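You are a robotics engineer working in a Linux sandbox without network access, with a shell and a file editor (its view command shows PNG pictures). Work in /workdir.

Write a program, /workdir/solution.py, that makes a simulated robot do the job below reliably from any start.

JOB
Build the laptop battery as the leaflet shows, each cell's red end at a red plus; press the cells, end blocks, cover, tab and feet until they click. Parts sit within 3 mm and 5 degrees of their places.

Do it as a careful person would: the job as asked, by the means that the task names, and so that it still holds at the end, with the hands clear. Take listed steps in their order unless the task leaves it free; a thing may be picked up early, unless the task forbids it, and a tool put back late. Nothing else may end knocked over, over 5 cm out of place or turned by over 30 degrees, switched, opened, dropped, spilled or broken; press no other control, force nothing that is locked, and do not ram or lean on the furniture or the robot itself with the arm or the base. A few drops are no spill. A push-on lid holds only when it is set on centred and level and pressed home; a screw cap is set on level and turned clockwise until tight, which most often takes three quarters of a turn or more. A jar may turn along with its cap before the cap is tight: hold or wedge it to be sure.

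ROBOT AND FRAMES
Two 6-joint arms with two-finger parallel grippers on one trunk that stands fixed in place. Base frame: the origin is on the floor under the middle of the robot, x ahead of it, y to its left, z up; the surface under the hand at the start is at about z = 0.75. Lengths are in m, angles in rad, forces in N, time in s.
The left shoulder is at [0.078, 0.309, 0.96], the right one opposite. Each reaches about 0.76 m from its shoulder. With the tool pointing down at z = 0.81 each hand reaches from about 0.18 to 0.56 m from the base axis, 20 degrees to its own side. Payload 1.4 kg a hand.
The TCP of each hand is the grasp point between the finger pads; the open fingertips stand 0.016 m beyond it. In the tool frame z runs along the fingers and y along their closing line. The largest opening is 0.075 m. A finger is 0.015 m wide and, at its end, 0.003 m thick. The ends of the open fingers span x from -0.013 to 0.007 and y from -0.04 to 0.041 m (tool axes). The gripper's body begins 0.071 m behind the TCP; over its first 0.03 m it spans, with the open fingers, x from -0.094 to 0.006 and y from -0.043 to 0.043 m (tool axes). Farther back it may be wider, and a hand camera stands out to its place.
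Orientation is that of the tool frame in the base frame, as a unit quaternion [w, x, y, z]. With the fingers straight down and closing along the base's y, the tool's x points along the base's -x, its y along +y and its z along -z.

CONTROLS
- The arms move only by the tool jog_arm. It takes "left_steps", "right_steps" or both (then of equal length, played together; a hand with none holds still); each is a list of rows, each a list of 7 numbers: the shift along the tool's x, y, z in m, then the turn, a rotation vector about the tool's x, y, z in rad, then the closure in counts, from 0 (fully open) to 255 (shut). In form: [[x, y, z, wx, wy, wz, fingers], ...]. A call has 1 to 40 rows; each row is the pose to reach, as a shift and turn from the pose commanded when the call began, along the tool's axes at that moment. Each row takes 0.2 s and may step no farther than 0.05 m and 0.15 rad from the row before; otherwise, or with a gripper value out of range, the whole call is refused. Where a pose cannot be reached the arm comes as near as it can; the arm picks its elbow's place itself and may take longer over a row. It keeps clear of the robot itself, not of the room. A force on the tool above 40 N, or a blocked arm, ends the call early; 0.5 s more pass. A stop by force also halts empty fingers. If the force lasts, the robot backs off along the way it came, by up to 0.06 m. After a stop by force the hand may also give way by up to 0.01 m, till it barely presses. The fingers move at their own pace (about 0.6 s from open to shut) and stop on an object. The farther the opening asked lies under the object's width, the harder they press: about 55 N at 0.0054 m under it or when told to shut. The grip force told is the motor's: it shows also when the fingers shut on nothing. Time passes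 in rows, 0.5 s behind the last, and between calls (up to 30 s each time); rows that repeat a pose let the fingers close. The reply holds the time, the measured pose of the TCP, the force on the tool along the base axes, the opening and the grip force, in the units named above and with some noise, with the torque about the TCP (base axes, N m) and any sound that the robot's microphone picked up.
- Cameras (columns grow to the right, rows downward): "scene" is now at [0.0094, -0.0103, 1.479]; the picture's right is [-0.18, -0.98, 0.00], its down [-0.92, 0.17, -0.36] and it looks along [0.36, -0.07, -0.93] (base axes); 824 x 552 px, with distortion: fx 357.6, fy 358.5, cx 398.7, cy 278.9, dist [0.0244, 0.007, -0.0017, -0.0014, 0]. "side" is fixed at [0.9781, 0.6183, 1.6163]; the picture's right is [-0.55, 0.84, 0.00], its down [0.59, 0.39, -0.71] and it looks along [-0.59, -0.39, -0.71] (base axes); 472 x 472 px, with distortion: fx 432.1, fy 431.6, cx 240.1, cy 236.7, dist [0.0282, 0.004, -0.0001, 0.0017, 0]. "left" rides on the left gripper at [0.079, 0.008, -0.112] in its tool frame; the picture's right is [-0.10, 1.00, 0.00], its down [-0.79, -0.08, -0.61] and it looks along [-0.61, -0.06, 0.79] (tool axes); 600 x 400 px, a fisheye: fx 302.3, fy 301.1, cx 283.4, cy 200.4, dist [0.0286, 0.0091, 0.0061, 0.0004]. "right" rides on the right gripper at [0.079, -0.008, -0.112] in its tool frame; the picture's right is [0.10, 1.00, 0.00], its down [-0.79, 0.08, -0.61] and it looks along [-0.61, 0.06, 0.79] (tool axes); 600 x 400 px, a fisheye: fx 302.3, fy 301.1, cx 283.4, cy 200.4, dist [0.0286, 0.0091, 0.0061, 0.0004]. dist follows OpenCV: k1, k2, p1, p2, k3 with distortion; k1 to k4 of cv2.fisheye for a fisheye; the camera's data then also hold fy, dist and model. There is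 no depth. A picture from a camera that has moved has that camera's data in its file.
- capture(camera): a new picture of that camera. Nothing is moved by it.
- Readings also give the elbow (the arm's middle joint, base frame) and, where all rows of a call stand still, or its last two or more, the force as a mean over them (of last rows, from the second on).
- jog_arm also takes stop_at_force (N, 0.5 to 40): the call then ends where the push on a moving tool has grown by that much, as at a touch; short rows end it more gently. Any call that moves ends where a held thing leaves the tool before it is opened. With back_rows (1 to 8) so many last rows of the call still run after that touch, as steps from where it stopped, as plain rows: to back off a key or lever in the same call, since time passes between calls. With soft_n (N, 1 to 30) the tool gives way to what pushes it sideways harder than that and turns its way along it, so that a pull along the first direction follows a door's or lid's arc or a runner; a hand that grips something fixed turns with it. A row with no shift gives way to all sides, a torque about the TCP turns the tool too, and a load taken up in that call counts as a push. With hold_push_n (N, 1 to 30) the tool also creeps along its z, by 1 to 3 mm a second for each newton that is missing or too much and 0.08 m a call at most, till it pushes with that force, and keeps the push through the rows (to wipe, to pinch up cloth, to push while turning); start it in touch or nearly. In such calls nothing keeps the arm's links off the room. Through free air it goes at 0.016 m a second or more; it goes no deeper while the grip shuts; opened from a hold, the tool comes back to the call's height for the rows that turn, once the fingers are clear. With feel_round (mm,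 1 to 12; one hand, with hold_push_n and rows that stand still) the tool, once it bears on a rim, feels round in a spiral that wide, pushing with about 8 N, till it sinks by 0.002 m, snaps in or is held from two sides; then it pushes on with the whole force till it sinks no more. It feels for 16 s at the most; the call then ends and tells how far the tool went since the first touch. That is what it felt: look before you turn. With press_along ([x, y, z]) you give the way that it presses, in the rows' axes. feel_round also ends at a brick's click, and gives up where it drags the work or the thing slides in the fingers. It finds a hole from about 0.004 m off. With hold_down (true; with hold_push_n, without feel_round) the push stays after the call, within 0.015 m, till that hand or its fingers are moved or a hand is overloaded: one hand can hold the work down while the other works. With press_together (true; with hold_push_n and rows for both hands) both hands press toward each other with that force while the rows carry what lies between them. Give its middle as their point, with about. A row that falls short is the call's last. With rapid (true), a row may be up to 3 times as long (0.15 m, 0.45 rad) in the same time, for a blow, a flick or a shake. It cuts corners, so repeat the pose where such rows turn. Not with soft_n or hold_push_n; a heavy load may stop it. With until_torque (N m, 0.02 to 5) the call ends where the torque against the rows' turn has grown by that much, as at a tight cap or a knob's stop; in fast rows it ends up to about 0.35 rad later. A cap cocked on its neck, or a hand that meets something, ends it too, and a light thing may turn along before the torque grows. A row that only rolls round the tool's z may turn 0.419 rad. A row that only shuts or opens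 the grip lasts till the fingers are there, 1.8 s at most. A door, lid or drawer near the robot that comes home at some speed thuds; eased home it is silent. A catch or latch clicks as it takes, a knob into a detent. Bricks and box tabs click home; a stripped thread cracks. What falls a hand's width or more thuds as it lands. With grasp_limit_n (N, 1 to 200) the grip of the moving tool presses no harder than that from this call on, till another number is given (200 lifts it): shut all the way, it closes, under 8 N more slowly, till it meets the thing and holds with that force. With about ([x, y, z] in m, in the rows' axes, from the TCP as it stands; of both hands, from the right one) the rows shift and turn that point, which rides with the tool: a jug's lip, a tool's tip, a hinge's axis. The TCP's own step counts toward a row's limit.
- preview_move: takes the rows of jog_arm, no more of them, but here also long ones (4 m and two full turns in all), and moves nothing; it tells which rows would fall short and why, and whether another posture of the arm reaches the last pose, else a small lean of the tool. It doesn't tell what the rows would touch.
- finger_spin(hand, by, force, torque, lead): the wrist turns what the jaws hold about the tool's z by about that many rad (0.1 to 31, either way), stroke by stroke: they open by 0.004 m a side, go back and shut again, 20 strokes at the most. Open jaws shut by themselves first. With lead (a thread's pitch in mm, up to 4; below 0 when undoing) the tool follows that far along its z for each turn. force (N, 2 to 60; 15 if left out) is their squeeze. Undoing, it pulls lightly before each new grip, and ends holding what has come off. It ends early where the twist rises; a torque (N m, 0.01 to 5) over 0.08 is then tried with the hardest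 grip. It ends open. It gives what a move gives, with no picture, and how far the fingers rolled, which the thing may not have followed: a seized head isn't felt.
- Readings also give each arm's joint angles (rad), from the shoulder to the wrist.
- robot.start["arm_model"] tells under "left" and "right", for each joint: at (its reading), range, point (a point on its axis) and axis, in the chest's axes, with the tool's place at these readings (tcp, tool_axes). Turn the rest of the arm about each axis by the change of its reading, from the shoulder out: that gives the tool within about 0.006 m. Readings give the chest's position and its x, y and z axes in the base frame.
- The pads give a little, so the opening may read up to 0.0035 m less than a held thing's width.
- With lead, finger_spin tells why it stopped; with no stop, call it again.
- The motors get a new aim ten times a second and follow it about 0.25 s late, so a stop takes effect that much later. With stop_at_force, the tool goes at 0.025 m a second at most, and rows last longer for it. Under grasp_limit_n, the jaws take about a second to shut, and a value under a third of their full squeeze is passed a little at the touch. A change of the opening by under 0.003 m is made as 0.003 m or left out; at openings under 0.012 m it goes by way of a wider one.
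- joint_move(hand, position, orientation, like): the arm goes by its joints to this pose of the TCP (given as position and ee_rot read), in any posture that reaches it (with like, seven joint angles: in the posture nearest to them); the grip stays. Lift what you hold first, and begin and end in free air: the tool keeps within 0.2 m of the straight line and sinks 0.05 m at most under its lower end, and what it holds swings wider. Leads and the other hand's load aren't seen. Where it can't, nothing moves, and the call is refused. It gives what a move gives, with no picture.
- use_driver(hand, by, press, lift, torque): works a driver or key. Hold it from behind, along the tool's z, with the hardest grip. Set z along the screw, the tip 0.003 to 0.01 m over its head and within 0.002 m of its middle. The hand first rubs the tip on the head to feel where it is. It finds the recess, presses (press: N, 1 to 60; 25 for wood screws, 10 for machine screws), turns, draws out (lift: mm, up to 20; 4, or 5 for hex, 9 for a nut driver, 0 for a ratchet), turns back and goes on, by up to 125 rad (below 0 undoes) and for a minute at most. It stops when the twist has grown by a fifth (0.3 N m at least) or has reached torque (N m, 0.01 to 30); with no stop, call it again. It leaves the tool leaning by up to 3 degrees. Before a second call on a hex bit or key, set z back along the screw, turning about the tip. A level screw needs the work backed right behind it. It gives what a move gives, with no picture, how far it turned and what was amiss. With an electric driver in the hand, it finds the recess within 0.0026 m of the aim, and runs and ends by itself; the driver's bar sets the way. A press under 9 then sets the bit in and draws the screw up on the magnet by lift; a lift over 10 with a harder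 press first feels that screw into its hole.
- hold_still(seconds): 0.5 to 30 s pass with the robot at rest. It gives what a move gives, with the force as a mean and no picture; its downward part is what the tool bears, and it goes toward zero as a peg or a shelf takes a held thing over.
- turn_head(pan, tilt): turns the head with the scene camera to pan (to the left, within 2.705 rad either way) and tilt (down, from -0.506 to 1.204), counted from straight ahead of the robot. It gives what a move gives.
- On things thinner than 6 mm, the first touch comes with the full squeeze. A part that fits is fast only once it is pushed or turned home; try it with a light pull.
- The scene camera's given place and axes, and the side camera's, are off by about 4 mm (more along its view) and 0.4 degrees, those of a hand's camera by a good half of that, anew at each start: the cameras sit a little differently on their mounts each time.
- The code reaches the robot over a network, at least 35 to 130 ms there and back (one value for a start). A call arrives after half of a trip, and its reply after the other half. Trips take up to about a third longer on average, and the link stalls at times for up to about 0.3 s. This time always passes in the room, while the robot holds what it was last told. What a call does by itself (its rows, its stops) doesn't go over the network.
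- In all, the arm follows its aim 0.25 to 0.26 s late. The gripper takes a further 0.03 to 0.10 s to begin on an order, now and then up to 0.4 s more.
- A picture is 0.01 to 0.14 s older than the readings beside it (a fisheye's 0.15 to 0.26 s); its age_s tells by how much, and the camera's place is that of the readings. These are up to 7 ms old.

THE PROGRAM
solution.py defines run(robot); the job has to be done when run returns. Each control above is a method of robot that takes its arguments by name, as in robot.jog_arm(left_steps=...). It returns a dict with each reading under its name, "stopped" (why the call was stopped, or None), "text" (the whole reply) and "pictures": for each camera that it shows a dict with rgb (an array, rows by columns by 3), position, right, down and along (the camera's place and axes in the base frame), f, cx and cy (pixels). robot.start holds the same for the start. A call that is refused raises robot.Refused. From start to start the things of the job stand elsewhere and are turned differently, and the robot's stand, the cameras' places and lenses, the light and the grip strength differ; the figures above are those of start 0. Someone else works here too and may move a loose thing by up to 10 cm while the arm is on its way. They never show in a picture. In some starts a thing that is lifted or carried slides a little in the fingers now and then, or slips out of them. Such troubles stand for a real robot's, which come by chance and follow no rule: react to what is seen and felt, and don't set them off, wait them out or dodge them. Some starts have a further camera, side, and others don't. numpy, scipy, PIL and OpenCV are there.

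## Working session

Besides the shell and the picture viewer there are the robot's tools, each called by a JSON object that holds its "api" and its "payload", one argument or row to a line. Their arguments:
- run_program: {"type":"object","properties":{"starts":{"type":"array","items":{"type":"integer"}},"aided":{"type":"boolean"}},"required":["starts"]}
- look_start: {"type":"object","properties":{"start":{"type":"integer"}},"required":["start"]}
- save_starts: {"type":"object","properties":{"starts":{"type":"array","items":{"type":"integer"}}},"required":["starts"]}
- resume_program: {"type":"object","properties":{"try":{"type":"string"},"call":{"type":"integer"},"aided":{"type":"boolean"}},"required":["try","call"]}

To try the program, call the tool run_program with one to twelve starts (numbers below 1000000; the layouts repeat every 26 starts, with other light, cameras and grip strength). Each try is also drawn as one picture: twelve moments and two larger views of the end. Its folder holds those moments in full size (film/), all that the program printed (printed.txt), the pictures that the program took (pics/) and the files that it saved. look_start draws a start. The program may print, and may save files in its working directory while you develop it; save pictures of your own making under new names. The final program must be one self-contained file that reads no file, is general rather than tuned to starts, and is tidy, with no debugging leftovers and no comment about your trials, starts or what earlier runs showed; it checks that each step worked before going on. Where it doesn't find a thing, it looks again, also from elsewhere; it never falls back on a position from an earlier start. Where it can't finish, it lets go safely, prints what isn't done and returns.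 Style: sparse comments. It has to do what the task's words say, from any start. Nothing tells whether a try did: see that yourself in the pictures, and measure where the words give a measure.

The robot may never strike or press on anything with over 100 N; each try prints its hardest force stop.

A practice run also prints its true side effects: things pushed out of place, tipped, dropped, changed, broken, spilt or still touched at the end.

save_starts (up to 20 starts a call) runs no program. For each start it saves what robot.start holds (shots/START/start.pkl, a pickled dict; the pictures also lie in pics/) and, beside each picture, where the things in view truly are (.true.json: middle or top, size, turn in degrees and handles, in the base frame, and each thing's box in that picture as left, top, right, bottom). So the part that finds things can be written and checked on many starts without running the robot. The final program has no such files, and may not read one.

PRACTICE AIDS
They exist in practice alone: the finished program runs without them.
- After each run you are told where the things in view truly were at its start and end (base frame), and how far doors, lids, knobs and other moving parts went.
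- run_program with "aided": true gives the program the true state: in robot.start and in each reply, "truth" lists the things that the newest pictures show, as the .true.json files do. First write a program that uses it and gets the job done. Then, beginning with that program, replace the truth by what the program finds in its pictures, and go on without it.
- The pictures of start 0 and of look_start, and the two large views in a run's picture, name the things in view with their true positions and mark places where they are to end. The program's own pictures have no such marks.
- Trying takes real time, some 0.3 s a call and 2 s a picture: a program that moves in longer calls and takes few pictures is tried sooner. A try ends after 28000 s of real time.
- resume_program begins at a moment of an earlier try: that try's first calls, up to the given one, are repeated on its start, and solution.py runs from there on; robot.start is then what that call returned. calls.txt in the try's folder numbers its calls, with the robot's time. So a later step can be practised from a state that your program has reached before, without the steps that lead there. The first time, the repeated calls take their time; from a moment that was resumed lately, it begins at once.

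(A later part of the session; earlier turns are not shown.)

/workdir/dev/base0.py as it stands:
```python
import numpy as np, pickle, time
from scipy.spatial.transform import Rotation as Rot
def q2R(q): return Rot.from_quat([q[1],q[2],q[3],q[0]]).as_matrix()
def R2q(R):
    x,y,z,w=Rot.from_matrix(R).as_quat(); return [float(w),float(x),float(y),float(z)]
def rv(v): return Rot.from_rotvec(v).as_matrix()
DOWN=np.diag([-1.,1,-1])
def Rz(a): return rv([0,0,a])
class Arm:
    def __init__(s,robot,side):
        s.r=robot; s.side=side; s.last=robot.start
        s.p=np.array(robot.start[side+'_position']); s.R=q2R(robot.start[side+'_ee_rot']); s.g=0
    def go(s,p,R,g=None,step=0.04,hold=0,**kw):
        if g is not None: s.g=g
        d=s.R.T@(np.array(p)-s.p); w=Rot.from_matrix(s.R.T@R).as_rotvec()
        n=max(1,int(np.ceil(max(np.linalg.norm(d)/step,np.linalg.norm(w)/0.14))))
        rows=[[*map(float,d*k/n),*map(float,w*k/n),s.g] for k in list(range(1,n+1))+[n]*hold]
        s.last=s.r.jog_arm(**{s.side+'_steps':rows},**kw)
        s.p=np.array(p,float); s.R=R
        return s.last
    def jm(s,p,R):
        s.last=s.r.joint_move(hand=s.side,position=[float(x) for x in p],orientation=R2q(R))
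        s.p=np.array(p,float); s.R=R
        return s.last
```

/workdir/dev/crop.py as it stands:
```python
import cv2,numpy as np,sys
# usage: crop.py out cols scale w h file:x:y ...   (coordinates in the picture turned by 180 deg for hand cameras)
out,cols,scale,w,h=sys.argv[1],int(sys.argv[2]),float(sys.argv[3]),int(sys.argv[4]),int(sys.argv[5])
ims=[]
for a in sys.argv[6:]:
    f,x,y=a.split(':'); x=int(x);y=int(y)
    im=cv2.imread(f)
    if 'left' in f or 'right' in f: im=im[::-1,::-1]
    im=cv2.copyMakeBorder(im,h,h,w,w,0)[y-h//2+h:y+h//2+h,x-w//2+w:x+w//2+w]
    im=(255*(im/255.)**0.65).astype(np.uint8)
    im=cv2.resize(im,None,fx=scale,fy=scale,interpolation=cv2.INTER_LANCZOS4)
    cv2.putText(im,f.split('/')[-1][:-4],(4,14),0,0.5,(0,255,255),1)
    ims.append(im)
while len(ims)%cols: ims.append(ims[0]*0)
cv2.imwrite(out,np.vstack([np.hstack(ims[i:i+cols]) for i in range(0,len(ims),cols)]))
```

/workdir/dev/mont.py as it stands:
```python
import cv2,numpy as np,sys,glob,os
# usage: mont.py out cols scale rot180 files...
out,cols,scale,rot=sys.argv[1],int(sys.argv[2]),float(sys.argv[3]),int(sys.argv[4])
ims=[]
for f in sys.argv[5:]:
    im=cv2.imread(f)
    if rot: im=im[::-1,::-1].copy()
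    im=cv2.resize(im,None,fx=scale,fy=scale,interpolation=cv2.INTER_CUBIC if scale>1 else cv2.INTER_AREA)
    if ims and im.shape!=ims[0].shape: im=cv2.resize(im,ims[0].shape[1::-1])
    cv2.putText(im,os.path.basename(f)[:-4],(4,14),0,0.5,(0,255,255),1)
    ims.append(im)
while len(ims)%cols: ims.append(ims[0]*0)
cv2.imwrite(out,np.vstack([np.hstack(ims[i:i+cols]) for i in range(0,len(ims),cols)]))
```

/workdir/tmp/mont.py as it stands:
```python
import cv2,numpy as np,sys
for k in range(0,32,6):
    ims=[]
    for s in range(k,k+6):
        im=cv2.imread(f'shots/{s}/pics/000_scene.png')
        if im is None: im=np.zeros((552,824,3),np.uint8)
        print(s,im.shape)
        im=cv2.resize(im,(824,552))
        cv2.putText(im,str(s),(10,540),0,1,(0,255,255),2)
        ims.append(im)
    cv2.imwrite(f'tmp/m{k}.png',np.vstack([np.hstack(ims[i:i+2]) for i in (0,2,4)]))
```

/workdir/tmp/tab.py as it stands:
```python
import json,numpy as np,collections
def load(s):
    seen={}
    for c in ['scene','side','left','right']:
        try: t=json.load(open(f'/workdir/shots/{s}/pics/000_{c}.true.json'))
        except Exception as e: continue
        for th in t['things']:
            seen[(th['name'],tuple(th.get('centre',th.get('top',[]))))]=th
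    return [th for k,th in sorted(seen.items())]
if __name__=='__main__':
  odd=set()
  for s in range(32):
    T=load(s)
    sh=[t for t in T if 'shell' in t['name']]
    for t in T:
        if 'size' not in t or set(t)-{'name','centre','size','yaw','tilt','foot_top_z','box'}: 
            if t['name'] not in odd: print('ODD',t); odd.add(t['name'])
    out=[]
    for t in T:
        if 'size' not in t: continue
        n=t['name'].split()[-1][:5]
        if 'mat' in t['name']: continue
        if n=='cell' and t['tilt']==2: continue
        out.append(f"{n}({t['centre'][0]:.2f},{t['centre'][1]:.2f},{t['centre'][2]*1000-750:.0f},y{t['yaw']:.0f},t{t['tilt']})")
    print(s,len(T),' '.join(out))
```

View /workdir/tmp/a.png

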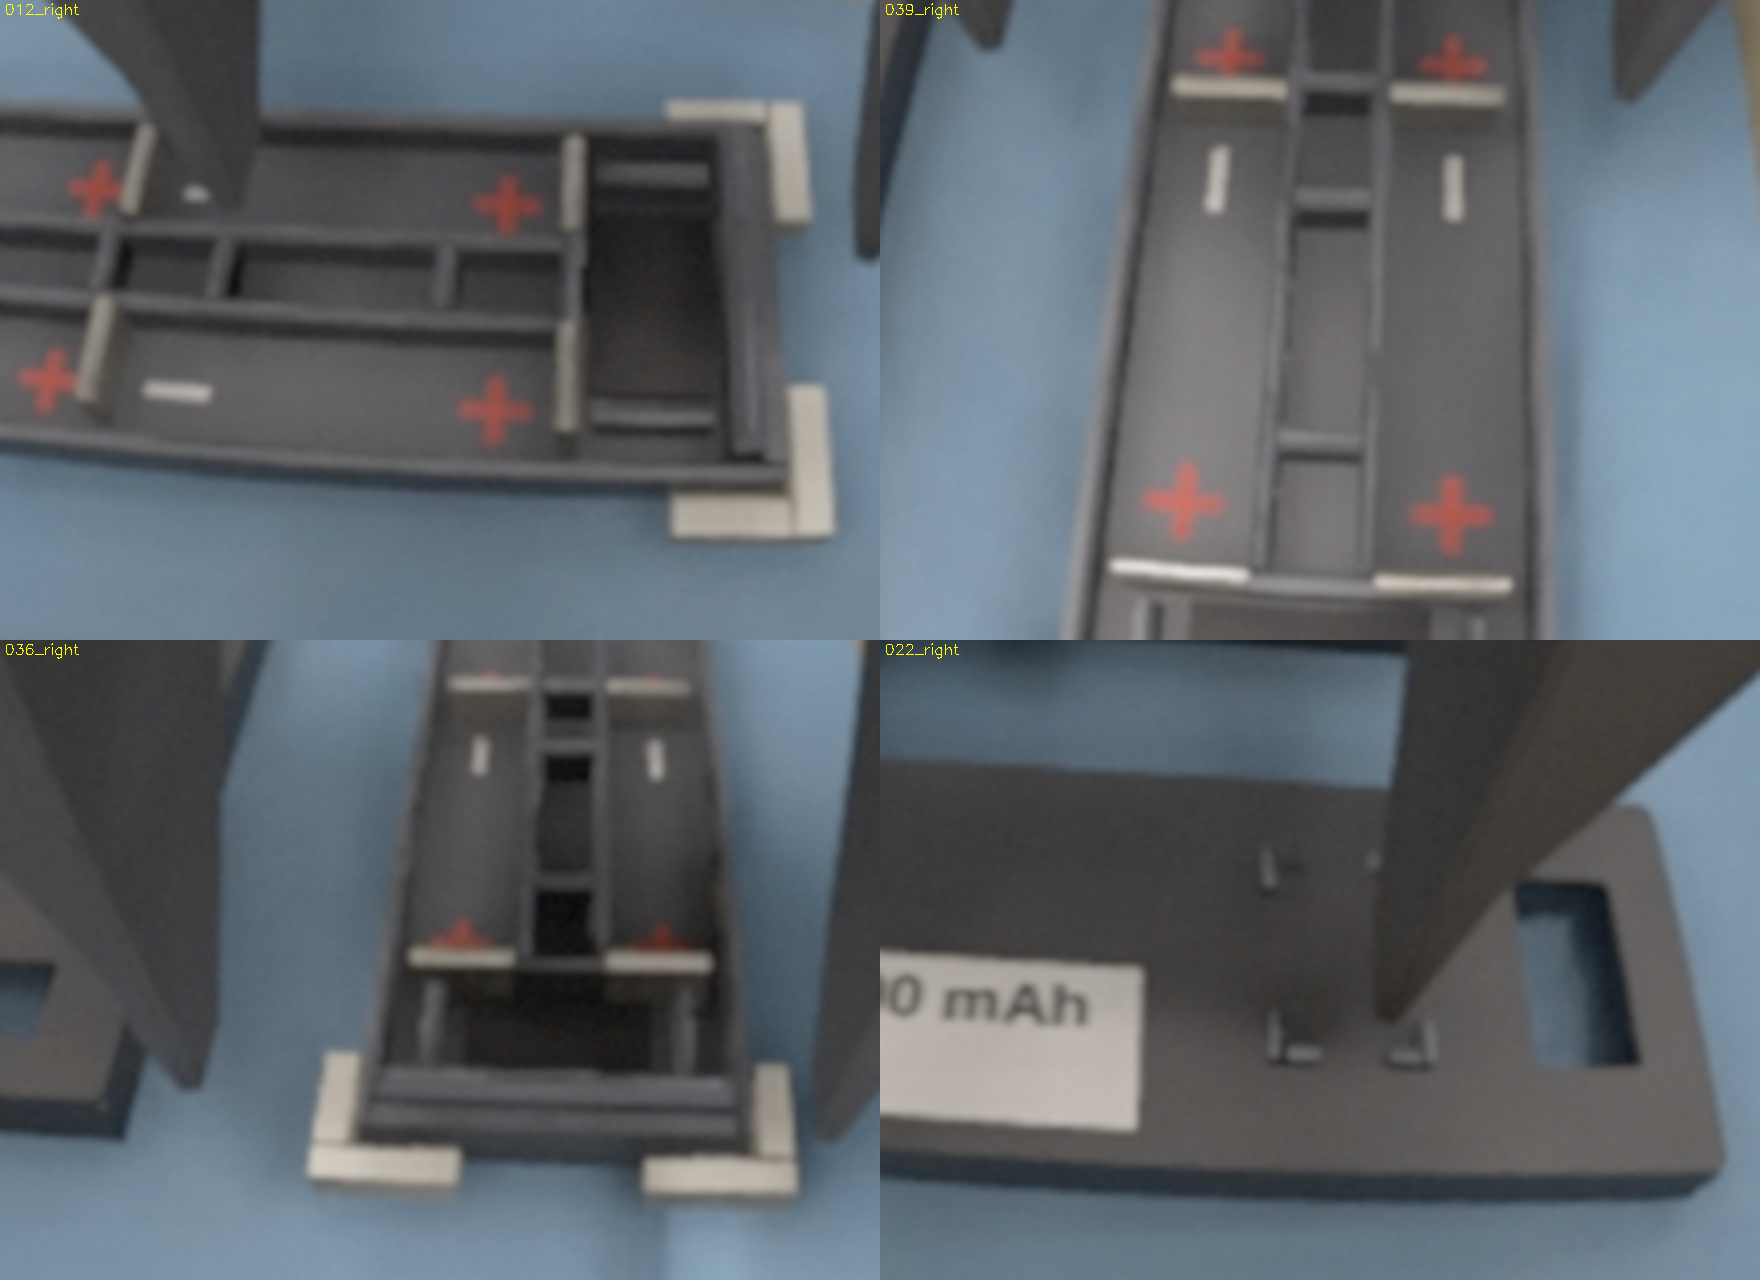

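View /workdir/tmp/b.png

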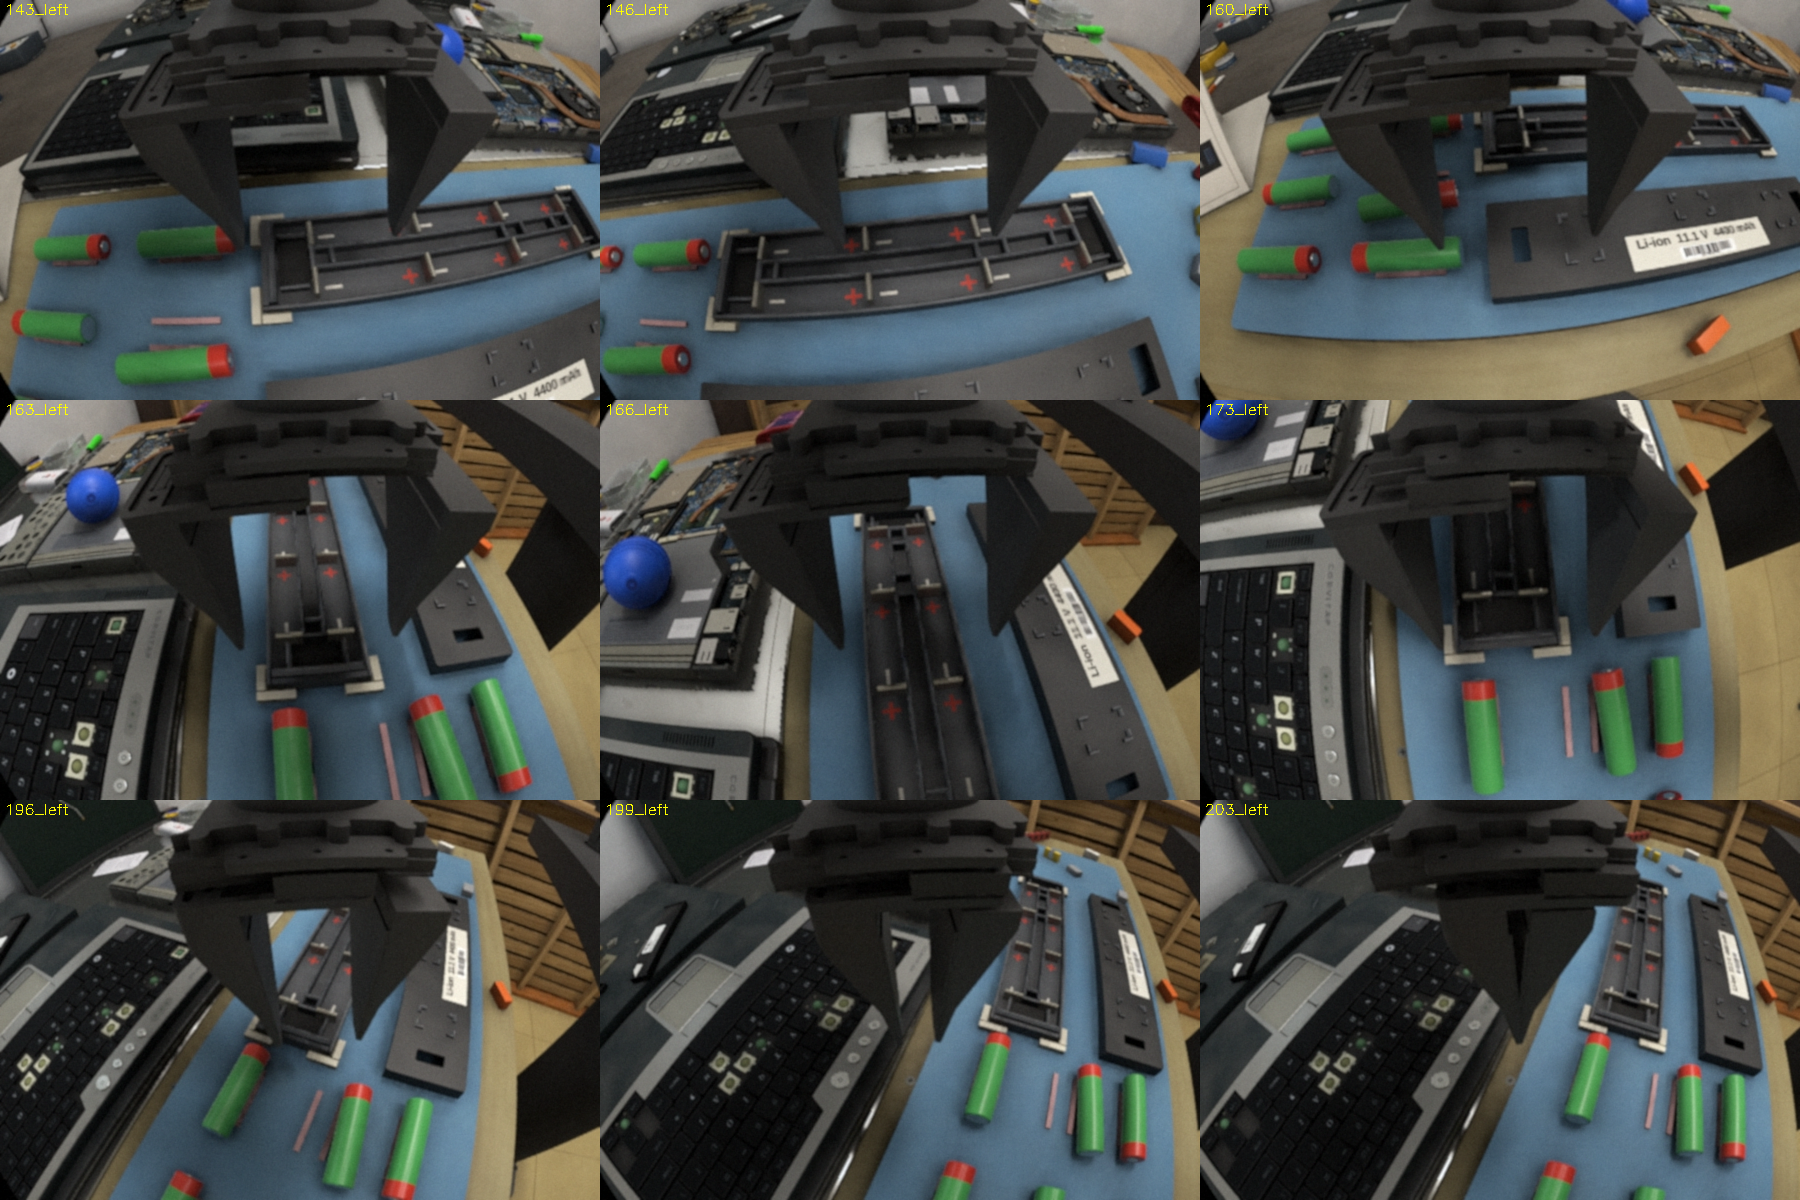

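```bash
cd /workdir; df -h . /tmp | cat
python3 -c "
import pickle,sys,numpy as np
sys.path+=['dev']
from base0 import *
np.set_printoptions(suppress=True,precision=4,linewidth=200)
for s in (0,7):
  d=pickle.load(open(f'shots/{s}/start.pkl','rb'))
  for side in ('left','right'):
    m=d['arm_model'][side]
    R=np.eye(3);t=np.zeros(3)
    for i in (0,1,3,4,5,6):
        a=np.array(m['axis'][i]);a/=np.linalg.norm(a);p=np.array(m['point'][i])
        print(side,i,R@a,R@p+t)
        r=rv(-a*m['at'][i]); t=R@(p-r@p)+t; R=R@r
    print(R@np.array(m['tcp'])+t,(R@np.array(m['tool_axes']).T).T.ravel())
"

```

```text
Filesystem      Size  Used Avail Use% Mounted on
/dev/vda        252G  1.7G   80G   3% /
/dev/vda        252G  1.7G   80G   3% /
left 0 [ 0.  0. -1.] [ 0.06    0.3    -0.0409]
left 1 [-0.  1.  0.] [0.08 0.3  0.  ]
left 3 [-0.  1. -0.] [0.08  0.3   0.264]
left 4 [-0.  1. -0.] [0.0201 0.3    0.509 ]
left 5 [-1. -0.  0.] [-0.0195  0.3     0.583 ]
left 6 [ 0.0001  1.     -0.0001] [0.02   0.2647 0.5831]
[0.064  0.1338 0.5831] [ 1.      0.     -0.     -0.     -0.      1.     -0.0001 -1.      0.0001]
right 0 [0. 0. 1.] [ 0.06   -0.3    -0.0409]
right 1 [-0.  1.  0.] [ 0.0799 -0.3    -0.    ]
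right 3 [-0.  1.  0.] [ 0.08  -0.3    0.264]
right 4 [-0.  1. -0.] [ 0.02   -0.3     0.5091]
right 5 [ 1.  0. -0.] [-0.0195 -0.3     0.5831]
right 6 [-0.      1.      0.0001] [ 0.02   -0.2647  0.5832]
[ 0.064  -0.1337  0.5832] [ 1.     -0.0001  0.     -0.0001  0.0001 -1.     -0.      1.      0.0001]
left 0 [ 0.  0. -1.] [ 0.06    0.3    -0.0409]
left 1 [-0.  1.  0.] [0.08 0.3  0.  ]
left 3 [-0.  1. -0.] [0.0799 0.3    0.264 ]
left 4 [-0.  1. -0.] [0.0199 0.3    0.5091]
left 5 [-1.     -0.     -0.0001] [-0.0197  0.3     0.5831]
left 6 [-0.0001  1.     -0.0001] [0.0198 0.2648 0.5832]
[0.0639 0.1338 0.5832] [ 1.      0.0001  0.     -0.0001  0.      1.      0.0001 -1.      0.0001]
right 0 [0. 0. 1.] [ 0.06   -0.3    -0.0409]
right 1 [-0.  1.  0.] [ 0.08 -0.3   0.  ]
right 3 [-0.  1.  0.] [ 0.08  -0.3    0.264]
right 4 [-0.  1. -0.] [ 0.02  -0.3    0.509]
right 5 [ 1.  0. -0.] [-0.0194 -0.3     0.583 ]
right 6 [-0.      1.     -0.0001] [ 0.0201 -0.2647  0.583 ]
[ 0.0641 -0.1338  0.583 ] [ 1.      0.     -0.0001 -0.0001 -0.     -1.     -0.      1.     -0.0001]
```

```bash
cd /workdir; mkdir -p src; cat > src/10_math.py <<'E'
"""Builds the laptop battery of the leaflet with two arms.

Lengths are in mm. The work frame has its origin on the mat under the middle of the
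shell: x runs along the shell toward the blue block, y away from the robot, z up.
"""
import itertools

import cv2
import numpy as np
from scipy import ndimage
from scipy.spatial.transform import Rotation

DEG = np.pi / 180
EX, EY, EZ = np.eye(3)


# ---------------------------------------------------------------- poses

def pose(shift=(0, 0, 0), turn=None):
    """A 4x4 pose from a shift and a rotation vector or matrix."""
    T = np.eye(4)
    T[:3, 3] = shift
    if turn is not None:
        T[:3, :3] = turn if np.ndim(turn) == 2 else cv2.Rodrigues(np.array(turn, float))[0]
    return T


def turned(axis, angle):
    return pose(turn=np.asarray(axis) * angle)


def raised(T, height):
    return pose((0, 0, height)) @ T


def inv(T):
    return np.linalg.inv(T)


def apply(T, points):
    return np.asarray(points, float) @ T[:3, :3].T + T[:3, 3]


def unit(v):
    return v / np.maximum(np.linalg.norm(v, axis=-1, keepdims=True), 1e-9)


def norm(v):
    return np.linalg.norm(v, axis=-1)


def nudged(T, step):
    """T shifted and turned about its own origin, both along the outer axes."""
    return pose(T[:3, 3] + step[:3], pose(turn=step[3:])[:3, :3] @ T[:3, :3])


def offset(A, B):
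    """The step for which nudged(B, step) is A."""
    return np.r_[A[:3, 3] - B[:3, 3], Rotation.from_matrix(A[:3, :3] @ B[:3, :3].T).as_rotvec()]


def spread(shift, turn_deg):
    """The covariance of a step with these standard deviations."""
    return np.diag(np.r_[np.ones(3) * shift, np.ones(3) * turn_deg * DEG] ** 2)


E
cat > src/20_kin.py <<'E'
# ---------------------------------------------------------------- kinematics

UPPER_ARM, FOREARM, FOREARM_BEND, WRIST_LINK = 264.0, np.hypot(60, 245), np.arctan2(60, 245), 74.0
WRIST_TO_TCP = np.array([44.0, 0, 166.2])
JOINT_LOW = np.array([-2.5, -1.535, 0.30, -1.535, -1.535, -2.059])
JOINT_HIGH = np.array([2.5, 2.059, 3.054, 1.535, 1.535, 2.059])


class Chain:
    """One arm's kinematics in the base frame; the left arm's joints are mirrored onto the right's."""

    def __init__(self, side):
        self.sign = 1 if side == "right" else -1
        self.root = np.array([60.0, -300.0 * self.sign, 960.0])

    def joints(self, reading):
        a, s = reading, self.sign
        return np.array([s * a[0], a[1], a[3], a[4], s * (a[5] - np.pi / 2), s * a[6]])

    def frames(self, q):
        links = (self.root, (20, 0, 0), (0, 0, UPPER_ARM), (-60, 0, 245), (0, 0, WRIST_LINK), (0, 0, 0))
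        T, points, axes = np.eye(4), [], []
        for link, axis, angle in zip(links, (EZ, EY, EY, EY, EX, EZ), q):
            T = T @ pose(link, axis * angle)
            points.append(T[:3, 3])
            axes.append(T[:3, :3] @ axis)
        return T @ pose(WRIST_TO_TCP), np.array(points), np.array(axes)

    def forward(self, q):
        return self.frames(q)[0]

    def jacobian(self, q):
        T, points, axes = self.frames(q)
        return np.vstack([np.cross(axes, T[:3, 3] - points).T, axes.T])

    def inverse(self, T):
        """Joint angles for one pose or a stack of them; NaN where the arm is too short."""
        R = T[..., :3, :3]
        wrist = T[..., :3, 3] - R @ WRIST_TO_TCP - self.root
        q1 = np.arctan2(wrist[..., 1], wrist[..., 0])
        c, s = np.cos(q1)[..., None], np.sin(q1)[..., None]
        ahead, aside = c * R[..., 0, :] + s * R[..., 1, :], c * R[..., 1, :] - s * R[..., 0, :]
        pitch = np.arctan2(ahead[..., 2], R[..., 2, 2]) % (2 * np.pi)
        out = np.hypot(wrist[..., 0], wrist[..., 1]) - 20 - WRIST_LINK * np.sin(pitch)
        up = wrist[..., 2] - WRIST_LINK * np.cos(pitch)
        cosine = (out ** 2 + up ** 2 - UPPER_ARM ** 2 - FOREARM ** 2) / (2 * UPPER_ARM * FOREARM)
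        bend = np.arccos(np.where(np.abs(cosine) <= 1, cosine, np.nan))
        q2 = np.arctan2(out, up) - np.arctan2(FOREARM * np.sin(bend), UPPER_ARM + FOREARM * np.cos(bend))
        q3 = bend + FOREARM_BEND
        q5 = -np.arcsin(np.clip(aside[..., 2], -1, 1))
        return np.stack([q1, q2, q3, pitch - q2 - q3, q5, np.arctan2(aside[..., 0], aside[..., 1])], -1)


E
cat > dev/logwrap.py <<'E'


# ======== development only ========
import pickle as _pk, time as _tm, traceback as _tb
class _Log:
    def __init__(s, robot):
        s._r = robot; s.start = robot.start; s.Refused = robot.Refused; s.n = 0
        s.f = open('log.pkl', 'wb'); s._put('start', {}, robot.start)
    def _put(s, name, kw, r):
        if isinstance(r, dict):
            r = dict(r); r['pictures'] = {c: dict(p, rgb=cv2.imencode('.png', p['rgb'])[1]) for c, p in (r.get('pictures') or {}).items()}
        _pk.dump((name, kw, r), s.f); s.f.flush()
    def __getattr__(s, name):
        def call(**kw):
            s.n += 1
            try: r = getattr(s._r, name)(**kw)
            except s.Refused as e:
                s._put(name, kw, 'REFUSED ' + str(e)); raise
            s._put(name, kw, r); return r
        return call
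_run = run
def run(robot):
    global _LOG
    _LOG = _Log(robot); t = _tm.time(); c = _tm.process_time()
    try: _run(_LOG)
    finally: print('calls', _LOG.n, 'real s', round(_tm.time() - t), 'cpu s', round(_tm.process_time() - c))
E
cat > dev/rd.py <<'E'
import pickle,cv2,glob
def rundir(n):
    return sorted(glob.glob(f'/workdir/runs/{int(n):03d}_*'))[0]
def readlog(n):
    out=[]
    with open(rundir(n)+'/log.pkl','rb') as f:
        while True:
            try: e=pickle.load(f)
            except Exception: break
            if isinstance(e[2],dict):
                for p in e[2]['pictures'].values(): p['rgb']=cv2.imdecode(p['rgb'],1)
            out.append(e)
    return out
E
cat > dev/arm0.py <<'E'
class Arm0:
    def __init__(s,robot,side):
        s.r=robot;s.side=side;s.ch=Chain(side);s.g=0;s.read(robot.start);s.cmd=s.q.copy()
    def read(s,r):
        s.last=r; w,x,y,z=r[s.side+'_ee_rot']
        s.T=pose(np.array(r[s.side+'_position'])*1000,Rotation.from_quat([x,y,z,w]).as_matrix()); s.q=s.ch.joints(r[s.side+'_joint angles'])
    def jm(s,T):
        x,y,z,w=Rotation.from_matrix(T[:3,:3]).as_quat()
        s.read(s.r.joint_move(hand=s.side,position=(T[:3,3]/1000).tolist(),orientation=[float(w),float(x),float(y),float(z)])); s.cmd=s.ch.inverse(T)
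    def rows(s,Ts,**kw):
        C=inv(s.ch.forward(s.cmd)); rows=[]
        for T in Ts:
            D=C@T; rows.append((D[:3,3]/1000).tolist()+Rotation.from_matrix(D[:3,:3]).as_rotvec().tolist()+[s.g])
        s.read(s.r.jog_arm(**{s.side+'_steps':rows},**kw)); s.cmd=s.ch.inverse(Ts[-1])
    def ok(s,T):
        q=s.ch.inverse(T); return bool(np.all(q>JOINT_LOW+[0,0,.2,.05,.05,.05])&np.all(q<JOINT_HIGH-.05))
    def goq(s,q,hold=0,n=None,**kw):
        d=offset(s.ch.forward(q),s.ch.forward(s.cmd))
        n=n or int(max(norm(d[:3])/30,norm(d[3:])/.11,np.abs(q-s.cmd).max()/.11))+1
        s.rows([s.ch.forward(s.cmd+(q-s.cmd)*min(k/n,1)) for k in range(1,n+1+hold)],**kw)
    def go(s,T,hold=2):
        if not s.ok(T): return False
        s.goq(s.ch.inverse(T),hold); return True
DOWN=turned(EY,np.pi)
E
cat src/10_math.py src/20_kin.py dev/arm0.py > solution.py; cat >> solution.py <<'E'
def run(robot):
    np.set_printoptions(suppress=True,precision=1,linewidth=200)
    L=Arm0(robot,'left');R=Arm0(robot,'right')
    T=robot.start['truth']
    def cap(A): robot.capture(camera=A.side)
    L.jm(pose((200,400,1000))@DOWN); R.jm(pose((200,-450,1000))@DOWN)
    robot.turn_head(pan=0,tilt=1.05); robot.capture(camera='scene')
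    sh=[t for t in T if 'shell' in t['name']][0]
    M=pose(np.r_[np.array(sh['centre'][:2])*1000,760],EZ*sh['yaw']*DEG)
    def P(u,v,z,yaw=0,pitch=0,roll=0): return M@pose((u,v,z),EZ*(90+yaw)*DEG)@turned(EX,roll*DEG)@turned(EY,pitch*DEG)@DOWN
    # joint hysteresis
    R.go(P(200,-70,80))
    q0=R.cmd.copy()
    for d in [0.04,0.03,0.02,0.015,0.01,0.007,0.004,0.002,0,-0.002,-0.004,-0.006,-0.008,-0.02,-0.01,0,0.005,0.01,0.012,0.014,0.016,0.018,0.02,0.022,0.024]:
        R.goq(q0+d,hold=1); print(d,(R.q-q0)*1000,(R.cmd-R.q)*1000,'tau',(R.ch.jacobian(R.q).T@np.r_[np.array(R.last['right_ft_force'])/1000,R.last['right_torque']]*100))
    for k in range(3):
        R.read(robot.hold_still(seconds=2)); print((R.q-q0)*1000,(R.cmd-R.q)*1000)
    for g in (0,100,180,255):
        R.g=g; R.go(P(190,-80,40,-30),hold=4); cap(R)
    R.g=0
    for t in T:
        n=t['name']
        if 'size' not in t or 'mat' in n or 'shell' in n or 'cover' in n or 'leaf' in n or 'cell' in n: continue
        c=apply(inv(M),np.array(t['centre'])*1000)
        R.go(P(c[0],c[1],70))
        for yaw in (-80,0,110):
            if R.go(P(c[0],c[1],44,yaw,-15)@pose((-22,0,0))): cap(R); print(_LOG.n,n,yaw)
        R.go(P(c[0],c[1],70))
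    for a in ((115,0,45,90,20),(60,0,45,90,0),(110,0,45,-60,0),(110,10,45,0,-30),(50,10,45,30,-30),(100,-98,45,90,20),(20,-98,45,90,10),(60,-80,45,0,10),(60,-80,45,0,-30)):
        if R.go(P(*a)): cap(R); print(_LOG.n,a)
    # each gripper seen by the other camera
    R.go(P(120,-110,100,0))
    for a in ((-115,0,45,-90,20),(-60,0,45,-90,0),(-110,0,45,70,0),(-110,20,45,0,10),(-110,10,45,0,-30),(-30,10,45,0,-10),(-100,-98,45,-90,20),(-60,-80,45,0,10),(-230,-30,50,0,10),(-230,30,50,0,0),(-230,30,50,60,0),(-230,30,50,-60,0)):
        if L.go(P(*a)): cap(L); print(_LOG.n,a)
    for g in (0,100,180,255):
        L.g=g; L.go(P(-230,-70,45,80),hold=4); cap(L)
    L.g=0
    L.go(P(-60,-110,100,-90,-20)); 
    for g,yaw in ((255,0),(0,0),(255,45),(128,90),(128,-45)):
        R.g=g; R.go(P(110,-110,60,yaw),hold=4); cap(L); print(_LOG.n,'grip')
    robot.capture(camera='side'); robot.capture(camera='scene')
E
cat dev/logwrap.py >> solution.py; python3 -c "
import pickle,numpy as np,solution as S
L=pickle.load(open('runs/005_start2/log.pkl','rb'))
for e in L[1::8]:
    c=S.Chain(e['side']);q=c.joints(e['q']);T=c.forward(q);print((T[:3,3]-np.array(e['p'])*1000).round(2),np.abs(c.inverse(T)-q).max())
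"
```

```text
[0.18 0.07 0.02] 3.3306690738754696e-16
[ 0.13 -0.19  0.52] 4.440892098500626e-16
[-0.2   0.07 -0.29] 2.7755575615628914e-16
[ 0.16 -0.32  0.41] 4.440892098500626e-16
[ 0.06 -0.08  0.08] 1.2212453270876722e-15
[-0.32 -0.21  0.2 ] 4.440892098500626e-16
[ 0.3  -0.3   0.47] 6.661338147750939e-16
[ 0.11  0.17 -0.13] 7.771561172376096e-16
```

{"api": "run_program", "payload": {
  "starts": [28],
  "aided": true
}}

```text
start 28: the program ran to its end; ended at 279 s after 157 calls; force stops 0; side effects: pack cell0 on the floor; picture: runs/006_start28/film.png
truly, at the start (base frame, m): red protection board middle [0.461, -0.287, 0.766], turned 68.0 degrees; yellow thermal cutout middle [0.428, -0.191, 0.769], turned 147.0 degrees; green round cell middle [0.328, 0.338, 0.769], turned -89.0 degrees; green round cell middle [0.33, 0.242, 0.769], turned 91.0 degrees; green round cell middle [0.386, 0.339, 0.769], turned 91.0 degrees; green round cell middle [0.369, 0.245, 0.769], turned -83.0 degrees; green round cell middle [0.444, 0.341, 0.769], turned -89.0 degrees; green round cell middle [0.446, 0.245, 0.769], turned -89.0 degrees; blue contact block middle [0.512, -0.178, 0.764], turned 142.0 degrees; white charge gauge middle [0.345, -0.285, 0.76], turned 63.0 degrees; black battery cover middle [0.335, 0.06, 0.768], turned -89.0 degrees; orange release tab middle [0.266, 0.067, 0.757], turned 116.0 degrees; grey battery foot middle [0.306, -0.119, 0.765], turned -5.0 degrees; grey battery foot middle [0.377, -0.21, 0.765], turned -139.0 degrees; battery mat board middle [0.393, 0.061, 0.758], turned -89.0 degrees; grey battery shell middle [0.433, 0.062, 0.768], turned -89.0 degrees
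truly, at the end (base frame, m): red protection board middle [0.461, -0.287, 0.766], turned 68.0 degrees; yellow thermal cutout middle [0.428, -0.191, 0.769], turned 147.0 degrees; green round cell middle [0.386, 0.694, 0.009], turned -126.0 degrees; green round cell middle [0.336, 0.245, 0.771], turned 110.0 degrees; green round cell middle [0.368, 0.339, 0.769], turned 92.0 degrees; green round cell middle [0.366, 0.247, 0.769], turned -85.0 degrees; green round cell middle [0.444, 0.341, 0.769], turned -89.0 degrees; green round cell middle [0.446, 0.244, 0.769], turned -89.0 degrees; blue contact block middle [0.512, -0.178, 0.764], turned 142.0 degrees; white charge gauge middle [0.345, -0.285, 0.76], turned 63.0 degrees; black battery cover middle [0.294, 0.058, 0.768], turned -91.0 degrees; orange release tab middle [0.258, 0.069, 0.757], turned 100.0 degrees; grey battery foot middle [0.306, -0.119, 0.765], turned -5.0 degrees; grey battery foot middle [0.377, -0.21, 0.765], turned -139.0 degrees; battery mat board middle [0.393, 0.061, 0.758], turned -89.0 degrees; grey battery shell middle [0.433, 0.062, 0.768], turned -89.0 degrees
truly, parts that move: brk key slides from 0 (shut) to 2 (open) mm: -0 at the start, -0 to -0 on the way, -0 at the end; fan wheel turns from 0 (shut) to 360 (open) degrees: -0 at the start, -0 to -0 on the way, -0 at the end; front right heat sink screw turns from 0 (shut) to 2320 (open) degrees: 0 at the start, 0 to 0 on the way, 0 at the end; f one key slides from 0 (shut) to 2 (open) mm: -0 at the start, -0 to -0 on the way, -0 at the end; louder button slides from 0 (shut) to 1 (open) mm: -0 at the start, -0 to -0 on the way, -0 at the end; f two key slides from 0 (shut) to 2 (open) mm: -0 at the start, -0 to -0 on the way,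 -0 at the end; power button slides from 0 (shut) to 1 (open) mm: -0 at the start, -0 to -0 on the way, -0 at the end; num key slides from 0 (shut) to 2 (open) mm: -0 at the start, -0 to -0 on the way, -0 at the end
 [  5.  -15.   -5.2  -1.2  -1.2   1.5] tau [-17.5  52.9 -16.1 -48.4  10.    4.6]
0 [ -8.    7.   -4.8  -6.8  -6.8 -11.5] [ 8.  -7.   4.8  6.8  6.8 11.5] tau [-35.8 -11.1 -57.8 -47.6  11.3  -5.1]
0.005 [-4.   7.  -4.8 -3.8 -3.8 -9.5] [ 9.  -2.   9.8  8.8  8.8 14.5] tau [ -72.4  -38.6 -107.1  -77.7   30.5  -10.5]
0.01 [ 1.   7.  -4.8  5.2 -1.8 -0.5] [ 9.   3.  14.8  4.8 11.8 10.5] tau [-26.4 -40.1 -44.7 -19.    5.8  -7.4]
0.012 [ 4.   7.  -1.8  5.2  3.2 -0.5] [ 8.   5.  13.8  6.8  8.8 12.5] tau [ -71.7  -81.8 -115.9  -58.5   22.    -4.9]
0.014 [8.  7.  9.2 5.2 3.2 4.5] [ 6.   7.   4.8  8.8 10.8  9.5] tau [-32.7 -36.8 -57.2 -29.6  15.   -7. ]
0.016 [8.  8.  9.2 5.2 3.2 6.5] [ 8.   8.   6.8 10.8 12.8  9.5] tau [-25.4  -9.9  25.4  28.8   9.9 -13.3]
0.018 [13.   8.   9.2  7.2  9.2  7.5] [ 5.  10.   8.8 10.8  8.8 10.5] tau [-27.6 -86.1 -82.5 -22.3   5.7  -5.7]
0.02 [13.   8.  12.2  9.2 10.2 13.5] [ 7.  12.   7.8 10.8  9.8  6.5] tau [-15.6 -49.9 -42.6 -10.8   0.1  -4.6]
0.022 [15.   8.  12.2  9.2 10.2 13.5] [ 7.  14.   9.8 12.8 11.8  8.5] tau [-29.6 -80.4 -69.1 -15.6   9.6  -9. ]
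0.024 [17.   8.  21.2 10.2 12.2 13.5] [ 7.  16.   2.8 13.8 11.8 10.5] tau [-12.3 -60.8  -6.3  31.4   3.5 -10.7]
[17.   8.  21.2 10.2 12.2 13.5] [ 7.  16.   2.8 13.8 11.8 10.5]
[17.   8.  21.2 10.2 12.2 13.5] [ 7.  16.   2.8 13.8 11.8 10.5]
[17.   8.  21.2 10.2 12.2 13.5] [ 7.  16.   2.8 13.8 11.8 10.5]
44 red protection board -80
46 red protection board 0
48 red protection board 110
52 yellow thermal cutout -80
54 yellow thermal cutout 0
56 yellow thermal cutout 110
60 blue contact block -80
62 blue contact block 0
64 blue contact block 110
68 white charge gauge -80
70 white charge gauge 0
72 white charge gauge 110
76 orange release tab 0
78 orange release tab 110
82 grey battery foot -80
84 grey battery foot 0
86 grey battery foot 110
90 grey battery foot -80
92 grey battery foot 0
94 grey battery foot 110
97 (60, 0, 45, 90, 0)
99 (110, 0, 45, -60, 0)
101 (110, 10, 45, 0, -30)
103 (50, 10, 45, 30, -30)
105 (100, -98, 45, 90, 20)
107 (20, -98, 45, 90, 10)
109 (60, -80, 45, 0, 10)
111 (60, -80, 45, 0, -30)
114 (-115, 0, 45, -90, 20)
116 (-60, 0, 45, -90, 0)
118 (-110, 0, 45, 70, 0)
120 (-110, 20, 45, 0, 10)
122 (-110, 10, 45, 0, -30)
124 (-30, 10, 45, 0, -10)
126 (-100, -98, 45, -90, 20)
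128 (-60, -80, 45, 0, 10)
130 (-230, -30, 50, 0, 10)
132 (-230, 30, 50, 0, 0)
134 (-230, 30, 50, 60, 0)
136 (-230, 30, 50, -60, 0)
147 grip
149 grip
151 grip
153 grip
155 grip
calls 157 real s 241 cpu s 1
```

```bash
cd /workdir; head -16 runs/006_start28/printed.txt | cut -d't' -f1; cp solution.py tmp/S0.py; cat > tmp/t.py <<'E'
import sys; sys.path+=['dev','tmp']
from rd import *; from S0 import *
np.set_printoptions(suppress=True,precision=1,linewidth=200)
L=readlog(6); C={}; t0=0
for i,(n,kw,r) in enumerate(L):
    if n=='joint_move':
        w,x,y,z=kw['orientation']; s=kw['hand']; C[s]=pose(np.array(kw['position'])*1000,Rotation.from_quat([x,y,z,w]).as_matrix()); k=0
    elif n=='jog_arm':
        s='left' if 'left_steps' in kw else 'right'; row=np.array(kw[s+'_steps'][-1]); C[s]=C[s]@pose(row[:3]*1000,row[3:6]); k=len(kw[s+'_steps'])
    else: continue
    ch=Chain(s); q=ch.joints(r[s+'_joint angles']); d=(ch.inverse(C[s])-q)*1000
    extra=[l for l in r['text'].split('\n') if not l.startswith(('left_','right_','chest','head','time','left joints','right joints'))]
    if i<7 or i>108 or extra or np.abs(d).max()>25: print(i,s[0],k,round(r['time_s']-t0,1),d,ch.forward(q)[:3,3],r[s+'_ft_force'],extra)
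    t0=r['time_s']
E
python3 tmp/t.py; P=runs/006_start28/pics; python3 dev/mont.py tmp/b.png 3 1 1 $(ls $P/*_left.png | tail -9)
```

```text
0.04 [41.  22.  28.2 33.2 28.2 37.5] [-1.  18.  11.8  6.8 11.8  2.5] 
0.03 [36.  20.  30.2 33.2 28.2 37.5] [-6.  10.  -0.2 -3.2  1.8 -7.5] 
0.02 [29.  20.  30.2 31.2 28.2 34.5] [ -9.   -0.  -10.2 -11.2  -8.2 -14.5] 
0.015 [24.  20.  30.2 23.2 28.2 25.5] [ -9.   -5.  -15.2  -8.2 -13.2 -10.5] 
0.01 [13.  19.  25.2 19.2 19.2 18.5] [ -3.   -9.  -15.2  -9.2  -9.2  -8.5] 
0.007 [13.  19.  11.2 17.2 19.2 16.5] [ -6.  -12.   -4.2 -10.2 -12.2  -9.5] 
0.004 [11.  19.  11.2 17.2 17.2 16.5] [ -7.  -15.   -7.2 -13.2 -13.2 -12.5] 
0.002 [11.  19.   4.2 17.2 17.2 13.5] [ -9.  -17.   -2.2 -15.2 -15.2 -11.5] 
0 [10.  19.   4.2 16.2 16.2 11.5] [-10.  -19.   -4.2 -16.2 -16.2 -11.5] 
-0.002 [ 4.  19.   5.2  5.2  9.2 11.5] [ -6.  -21.   -7.2  -7.2 -11.2 -13.5] 
-0.004 [ 3.  19.   0.2  5.2  9.2  9.5] [ -7.  -23.   -4.2  -9.2 -13.2 -13.5] 
-0.006 [-1.  19.   0.2 -1.8  3.2  0.5] [ -5.  -25.   -6.2  -4.2  -9.2  -6.5] 
-0.008 [-1.  19.   0.2 -1.8  3.2  0.5] [ -7.  -27.   -8.2  -6.2 -11.2  -8.5] 
-0.02 [-18.    5.   -4.8 -10.8  -8.8 -11.5] [ -2.  -25.  -15.2  -9.2 -11.2  -8.5] 
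-0.01 [-15.    5.   -4.8  -8.8  -8.8 -11.5] [  5.  -15.   -5.2  -1.2  -1.2   1.5] 
0 [ -8.    7.   -4.8  -6.8  -6.8 -11.5] [ 8.  -7.   4.8  6.8  6.8 11.5] 
1 l 0 1.5 [  3.8 -11.   14.6 -12.    2.2  43.8] [ 200.9  398.2 1002. ] [3.3, 0.2, 3.2] []
2 r 0 1.5 [ -2.  -14.8  13.7   8.7  -0.2 -38. ] [ 204.7 -451.7  999.9] [3.8, -2.6, 1.6] []
5 r 15 4.9 [ -6.   21.  -11.2 -17.2   4.8   2.5] [ 360.2 -139.1  845.4] [-6.0, -2.2, 0.0] []
6 r 3 1.2 [-1.  18.  11.8  6.8 11.8  2.5] [ 343.4 -138.7  829.2] [-0.5, -2.1, 2.0] []
17 r 2 1.0 [ -5.  -25.   -6.2  -4.2  -9.2  -6.5] [ 365.1 -140.8  833.6] [1.7, 1.8, -1.8] []
18 r 2 1.0 [ -7.  -27.   -8.2  -6.2 -11.2  -8.5] [ 365.1 -140.8  833.6] [-0.6, 1.3, -2.2] []
19 r 2 0.9 [ -2.  -25.  -15.2  -9.2 -11.2  -8.5] [ 372.1 -142.4  839. ] [-0.3, 0.4, -2.6] []
43 r 15 3.6 [ -6.2 -29.1  14.5 -13.7  11.7  13.5] [ 462.  -303.4  801.8] [7.4, 1.1, -1.5] []
50 r 6 1.8 [  2.4 -33.1  25.6 -18.9   6.8  12.9] [ 427.5 -191.5  823.8] [7.5, 1.6, -1.8] []
51 r 15 3.5 [ -7.  -28.5   8.8 -11.5  10.4   7.2] [ 426.9 -208.5  801.4] [7.5, 2.0, -2.4] []
58 r 10 2.6 [ -5.4   5.7  28.2 -14.3   4.8  -6.8] [ 515.  -173.5  839.2] [-12.6, -2.5, -0.1] []
59 r 15 3.6 [ -5.7 -33.4  16.4 -16.1  13.5  14.1] [ 510.5 -195.   798.8] [7.7, 2.9, -1.6] []
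63 r 20 4.7 [  3.9 -31.5  11.6  12.1 -11.5 -17.5] [ 506.5 -161.5  798.4] [8.1, 1.7, -2.6] []
75 r 5 1.6 [  3.8 -35.6  22.9 -19.4  15.4  12.5] [285.3  65.5 800.3] [4.9, 6.9, -1.9] []
77 r 20 4.6 [  7.1 -26.9   6.7 -10.9 -12.4  -9. ] [260.5  80.3 800.1] [3.3, 4.2, -2.1] []
89 r 15 3.6 [ -4.3 -26.4   9.8  -5.   13.5  10.3] [ 378.4 -227.6  803.6] [5.4, 1.0, -1.1] []
96 r 17 4.0 [  0.5  28.2 -22.6  15.    4.8  -9.8] [434.6   3.6 812.4] [-10.1, -9.2, 0.0] []
98 r 26 5.8 [ -2.6 -31.7  18.4 -13.1   6.8   9.1] [431.5 -47.2 796. ] [8.5, 4.8, -1.1] []
100 r 13 3.3 [  4.8 -30.5  17.1 -17.5  13.3  -8.9] [442.8 -49.  795. ] [5.9, 3.9, -2.5] []
108 r 17 4.0 [ -3.6 -43.1  28.4 -18.5 -12.5  10.5] [352.1  -2.1 793.5] [8.6, 6.9, -2.8] []
110 r 10 2.7 [  3.6 -30.4  17.8 -20.   13.5  11.5] [351.8  -1.5 796. ] [5.4, 5.1, -2.2] []
112 r 8 2.3 [ -3.  -23.3  -7.    3.8 -16.2  -8.5] [323.  -63.2 850.3] [-0.9, 0.2, -2.6] []
113 l 17 3.9 [  7.4  14.1  -3.  -15.6 -18.1  19.6] [425.7 173.2 809.2] [-5.9, 4.8, 2.1] []
115 l 6 2.1 [  3.8 -20.6   0.8   1.4  10.2  14.1] [429.2 123.4 797.5] [6.1, -4.7, -1.4] []
117 l 28 6.2 [  2.4 -25.9  10.5  -9.1   9.2 -16.8] [428.1 173.4 797.3] [6.9, -1.9, -2.4] []
119 l 14 3.5 [-2.4 15.9 -7.1  7.5 11.9 15.3] [453.9 173.9 809.2] [-7.4, 2.0, 0.3] []
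121 l 13 3.3 [ -5.5 -19.8  12.3 -17.5 -11.7 -12.7] [439.  173.8 799.3] [5.8, -1.0, -2.5] []
123 l 8 2.2 [ -5.8  27.9 -20.8   9.9   9.  -14.9] [443.9  96.6 811.7] [-8.0, 4.3, 0.1] []
125 l 17 2.9 [-83.2 -68.7 138.8  64.8 -70.3 472.1] [361.2 136.4 792. ] [5.1, -4.7, -3.3] ['left hand out of reach, approached as far as the arm can: row 11 (row 11: the arm would meet the other arm; short by 0.009 m and 0.14 rad)']
127 l 17 4.1 [ -94.   134.2 -205.7  328.9  -41.7  420.7] [392.6 116.8 804. ] [6.5, -3.8, -1.4] []
129 l 8 2.2 [-120.7  305.4 -590.2  503.9 -169.7  412.3] [350.5 282.  789.6] [5.0, 0.1, -1.6] []
131 l 4 1.5 [-167.2  355.9 -667.6  487.2 -130.8  386.3] [390.7 310.8 797.5] [-2.4, -0.8, 0.3] []
133 l 12 3.0 [-156.4  327.4 -654.6  501.7 -123.8  368.9] [398.5 314.3 796.5] [5.1, 0.4, -2.5] []
135 l 22 5.1 [-134.9  320.7 -544.   452.9  -90.8  421.9] [400.7 315.5 803.7] [-5.5, 0.1, 0.8] []
137 l 27 6.1 [  36.4  230.1 -520.4  530.8 -146.8  552.6] [326.3 253.7 788.8] [2.6, 1.0, 2.4] ['heard: thud, thud']
139 l 5 1.8 [  34.4  231.1 -520.4  523.8 -111.8  559.6] [325.3 259.9 786.5] [0.7, -0.7, 1.6] []
141 l 5 1.9 [  32.4  231.1 -523.4  536.8 -109.8  561.6] [327.1 260.9 786.7] [1.2, -0.4, 1.8] []
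143 l 5 1.8 [  34.4  231.1 -525.4  542.8 -106.8  566.6] [327.7 260.9 786.6] [1.6, 0.1, 1.5] []
145 l 29 6.5 [  29.    81.8 -170.8  448.2  201.6  546.5] [356.8 104.9 861.5] [-2.8, 2.6, 0.5] []
146 r 6 1.8 [  5.   17.6  10.5 -14.5  -9.2   8.6] [329.2 -51.2 828.3] [0.8, -0.9, 1.2] []
148 r 5 2.0 [  3.   17.6  10.5 -14.5  -9.2   8.6] [328.7 -50.7 828.3] [0.1, -0.4, 2.3] []
150 r 12 3.1 [  5.6  21.3 -16.9   7.2  -9.2 -13.3] [326.1 -52.9 823.9] [-5.3, -5.2, 0.7] []
152 r 12 1.5 [  53.9  -26.4   62.6  -23.6   -7.2 -452.3] [328.8 -51.3 823.7] [-1.2, 0.4, 1.5] ['right hand out of reach, approached as far as the arm can: row 4 (row 4: the arm would meet the other arm; short by 0.0 m and 0.087 rad)']
154 r 26 5.8 [  -4.8   45.3  -99.9   26.2   -5.2 -470.9] [321.8 -53.  813.6] [4.1, 4.2, -1.6] []
```

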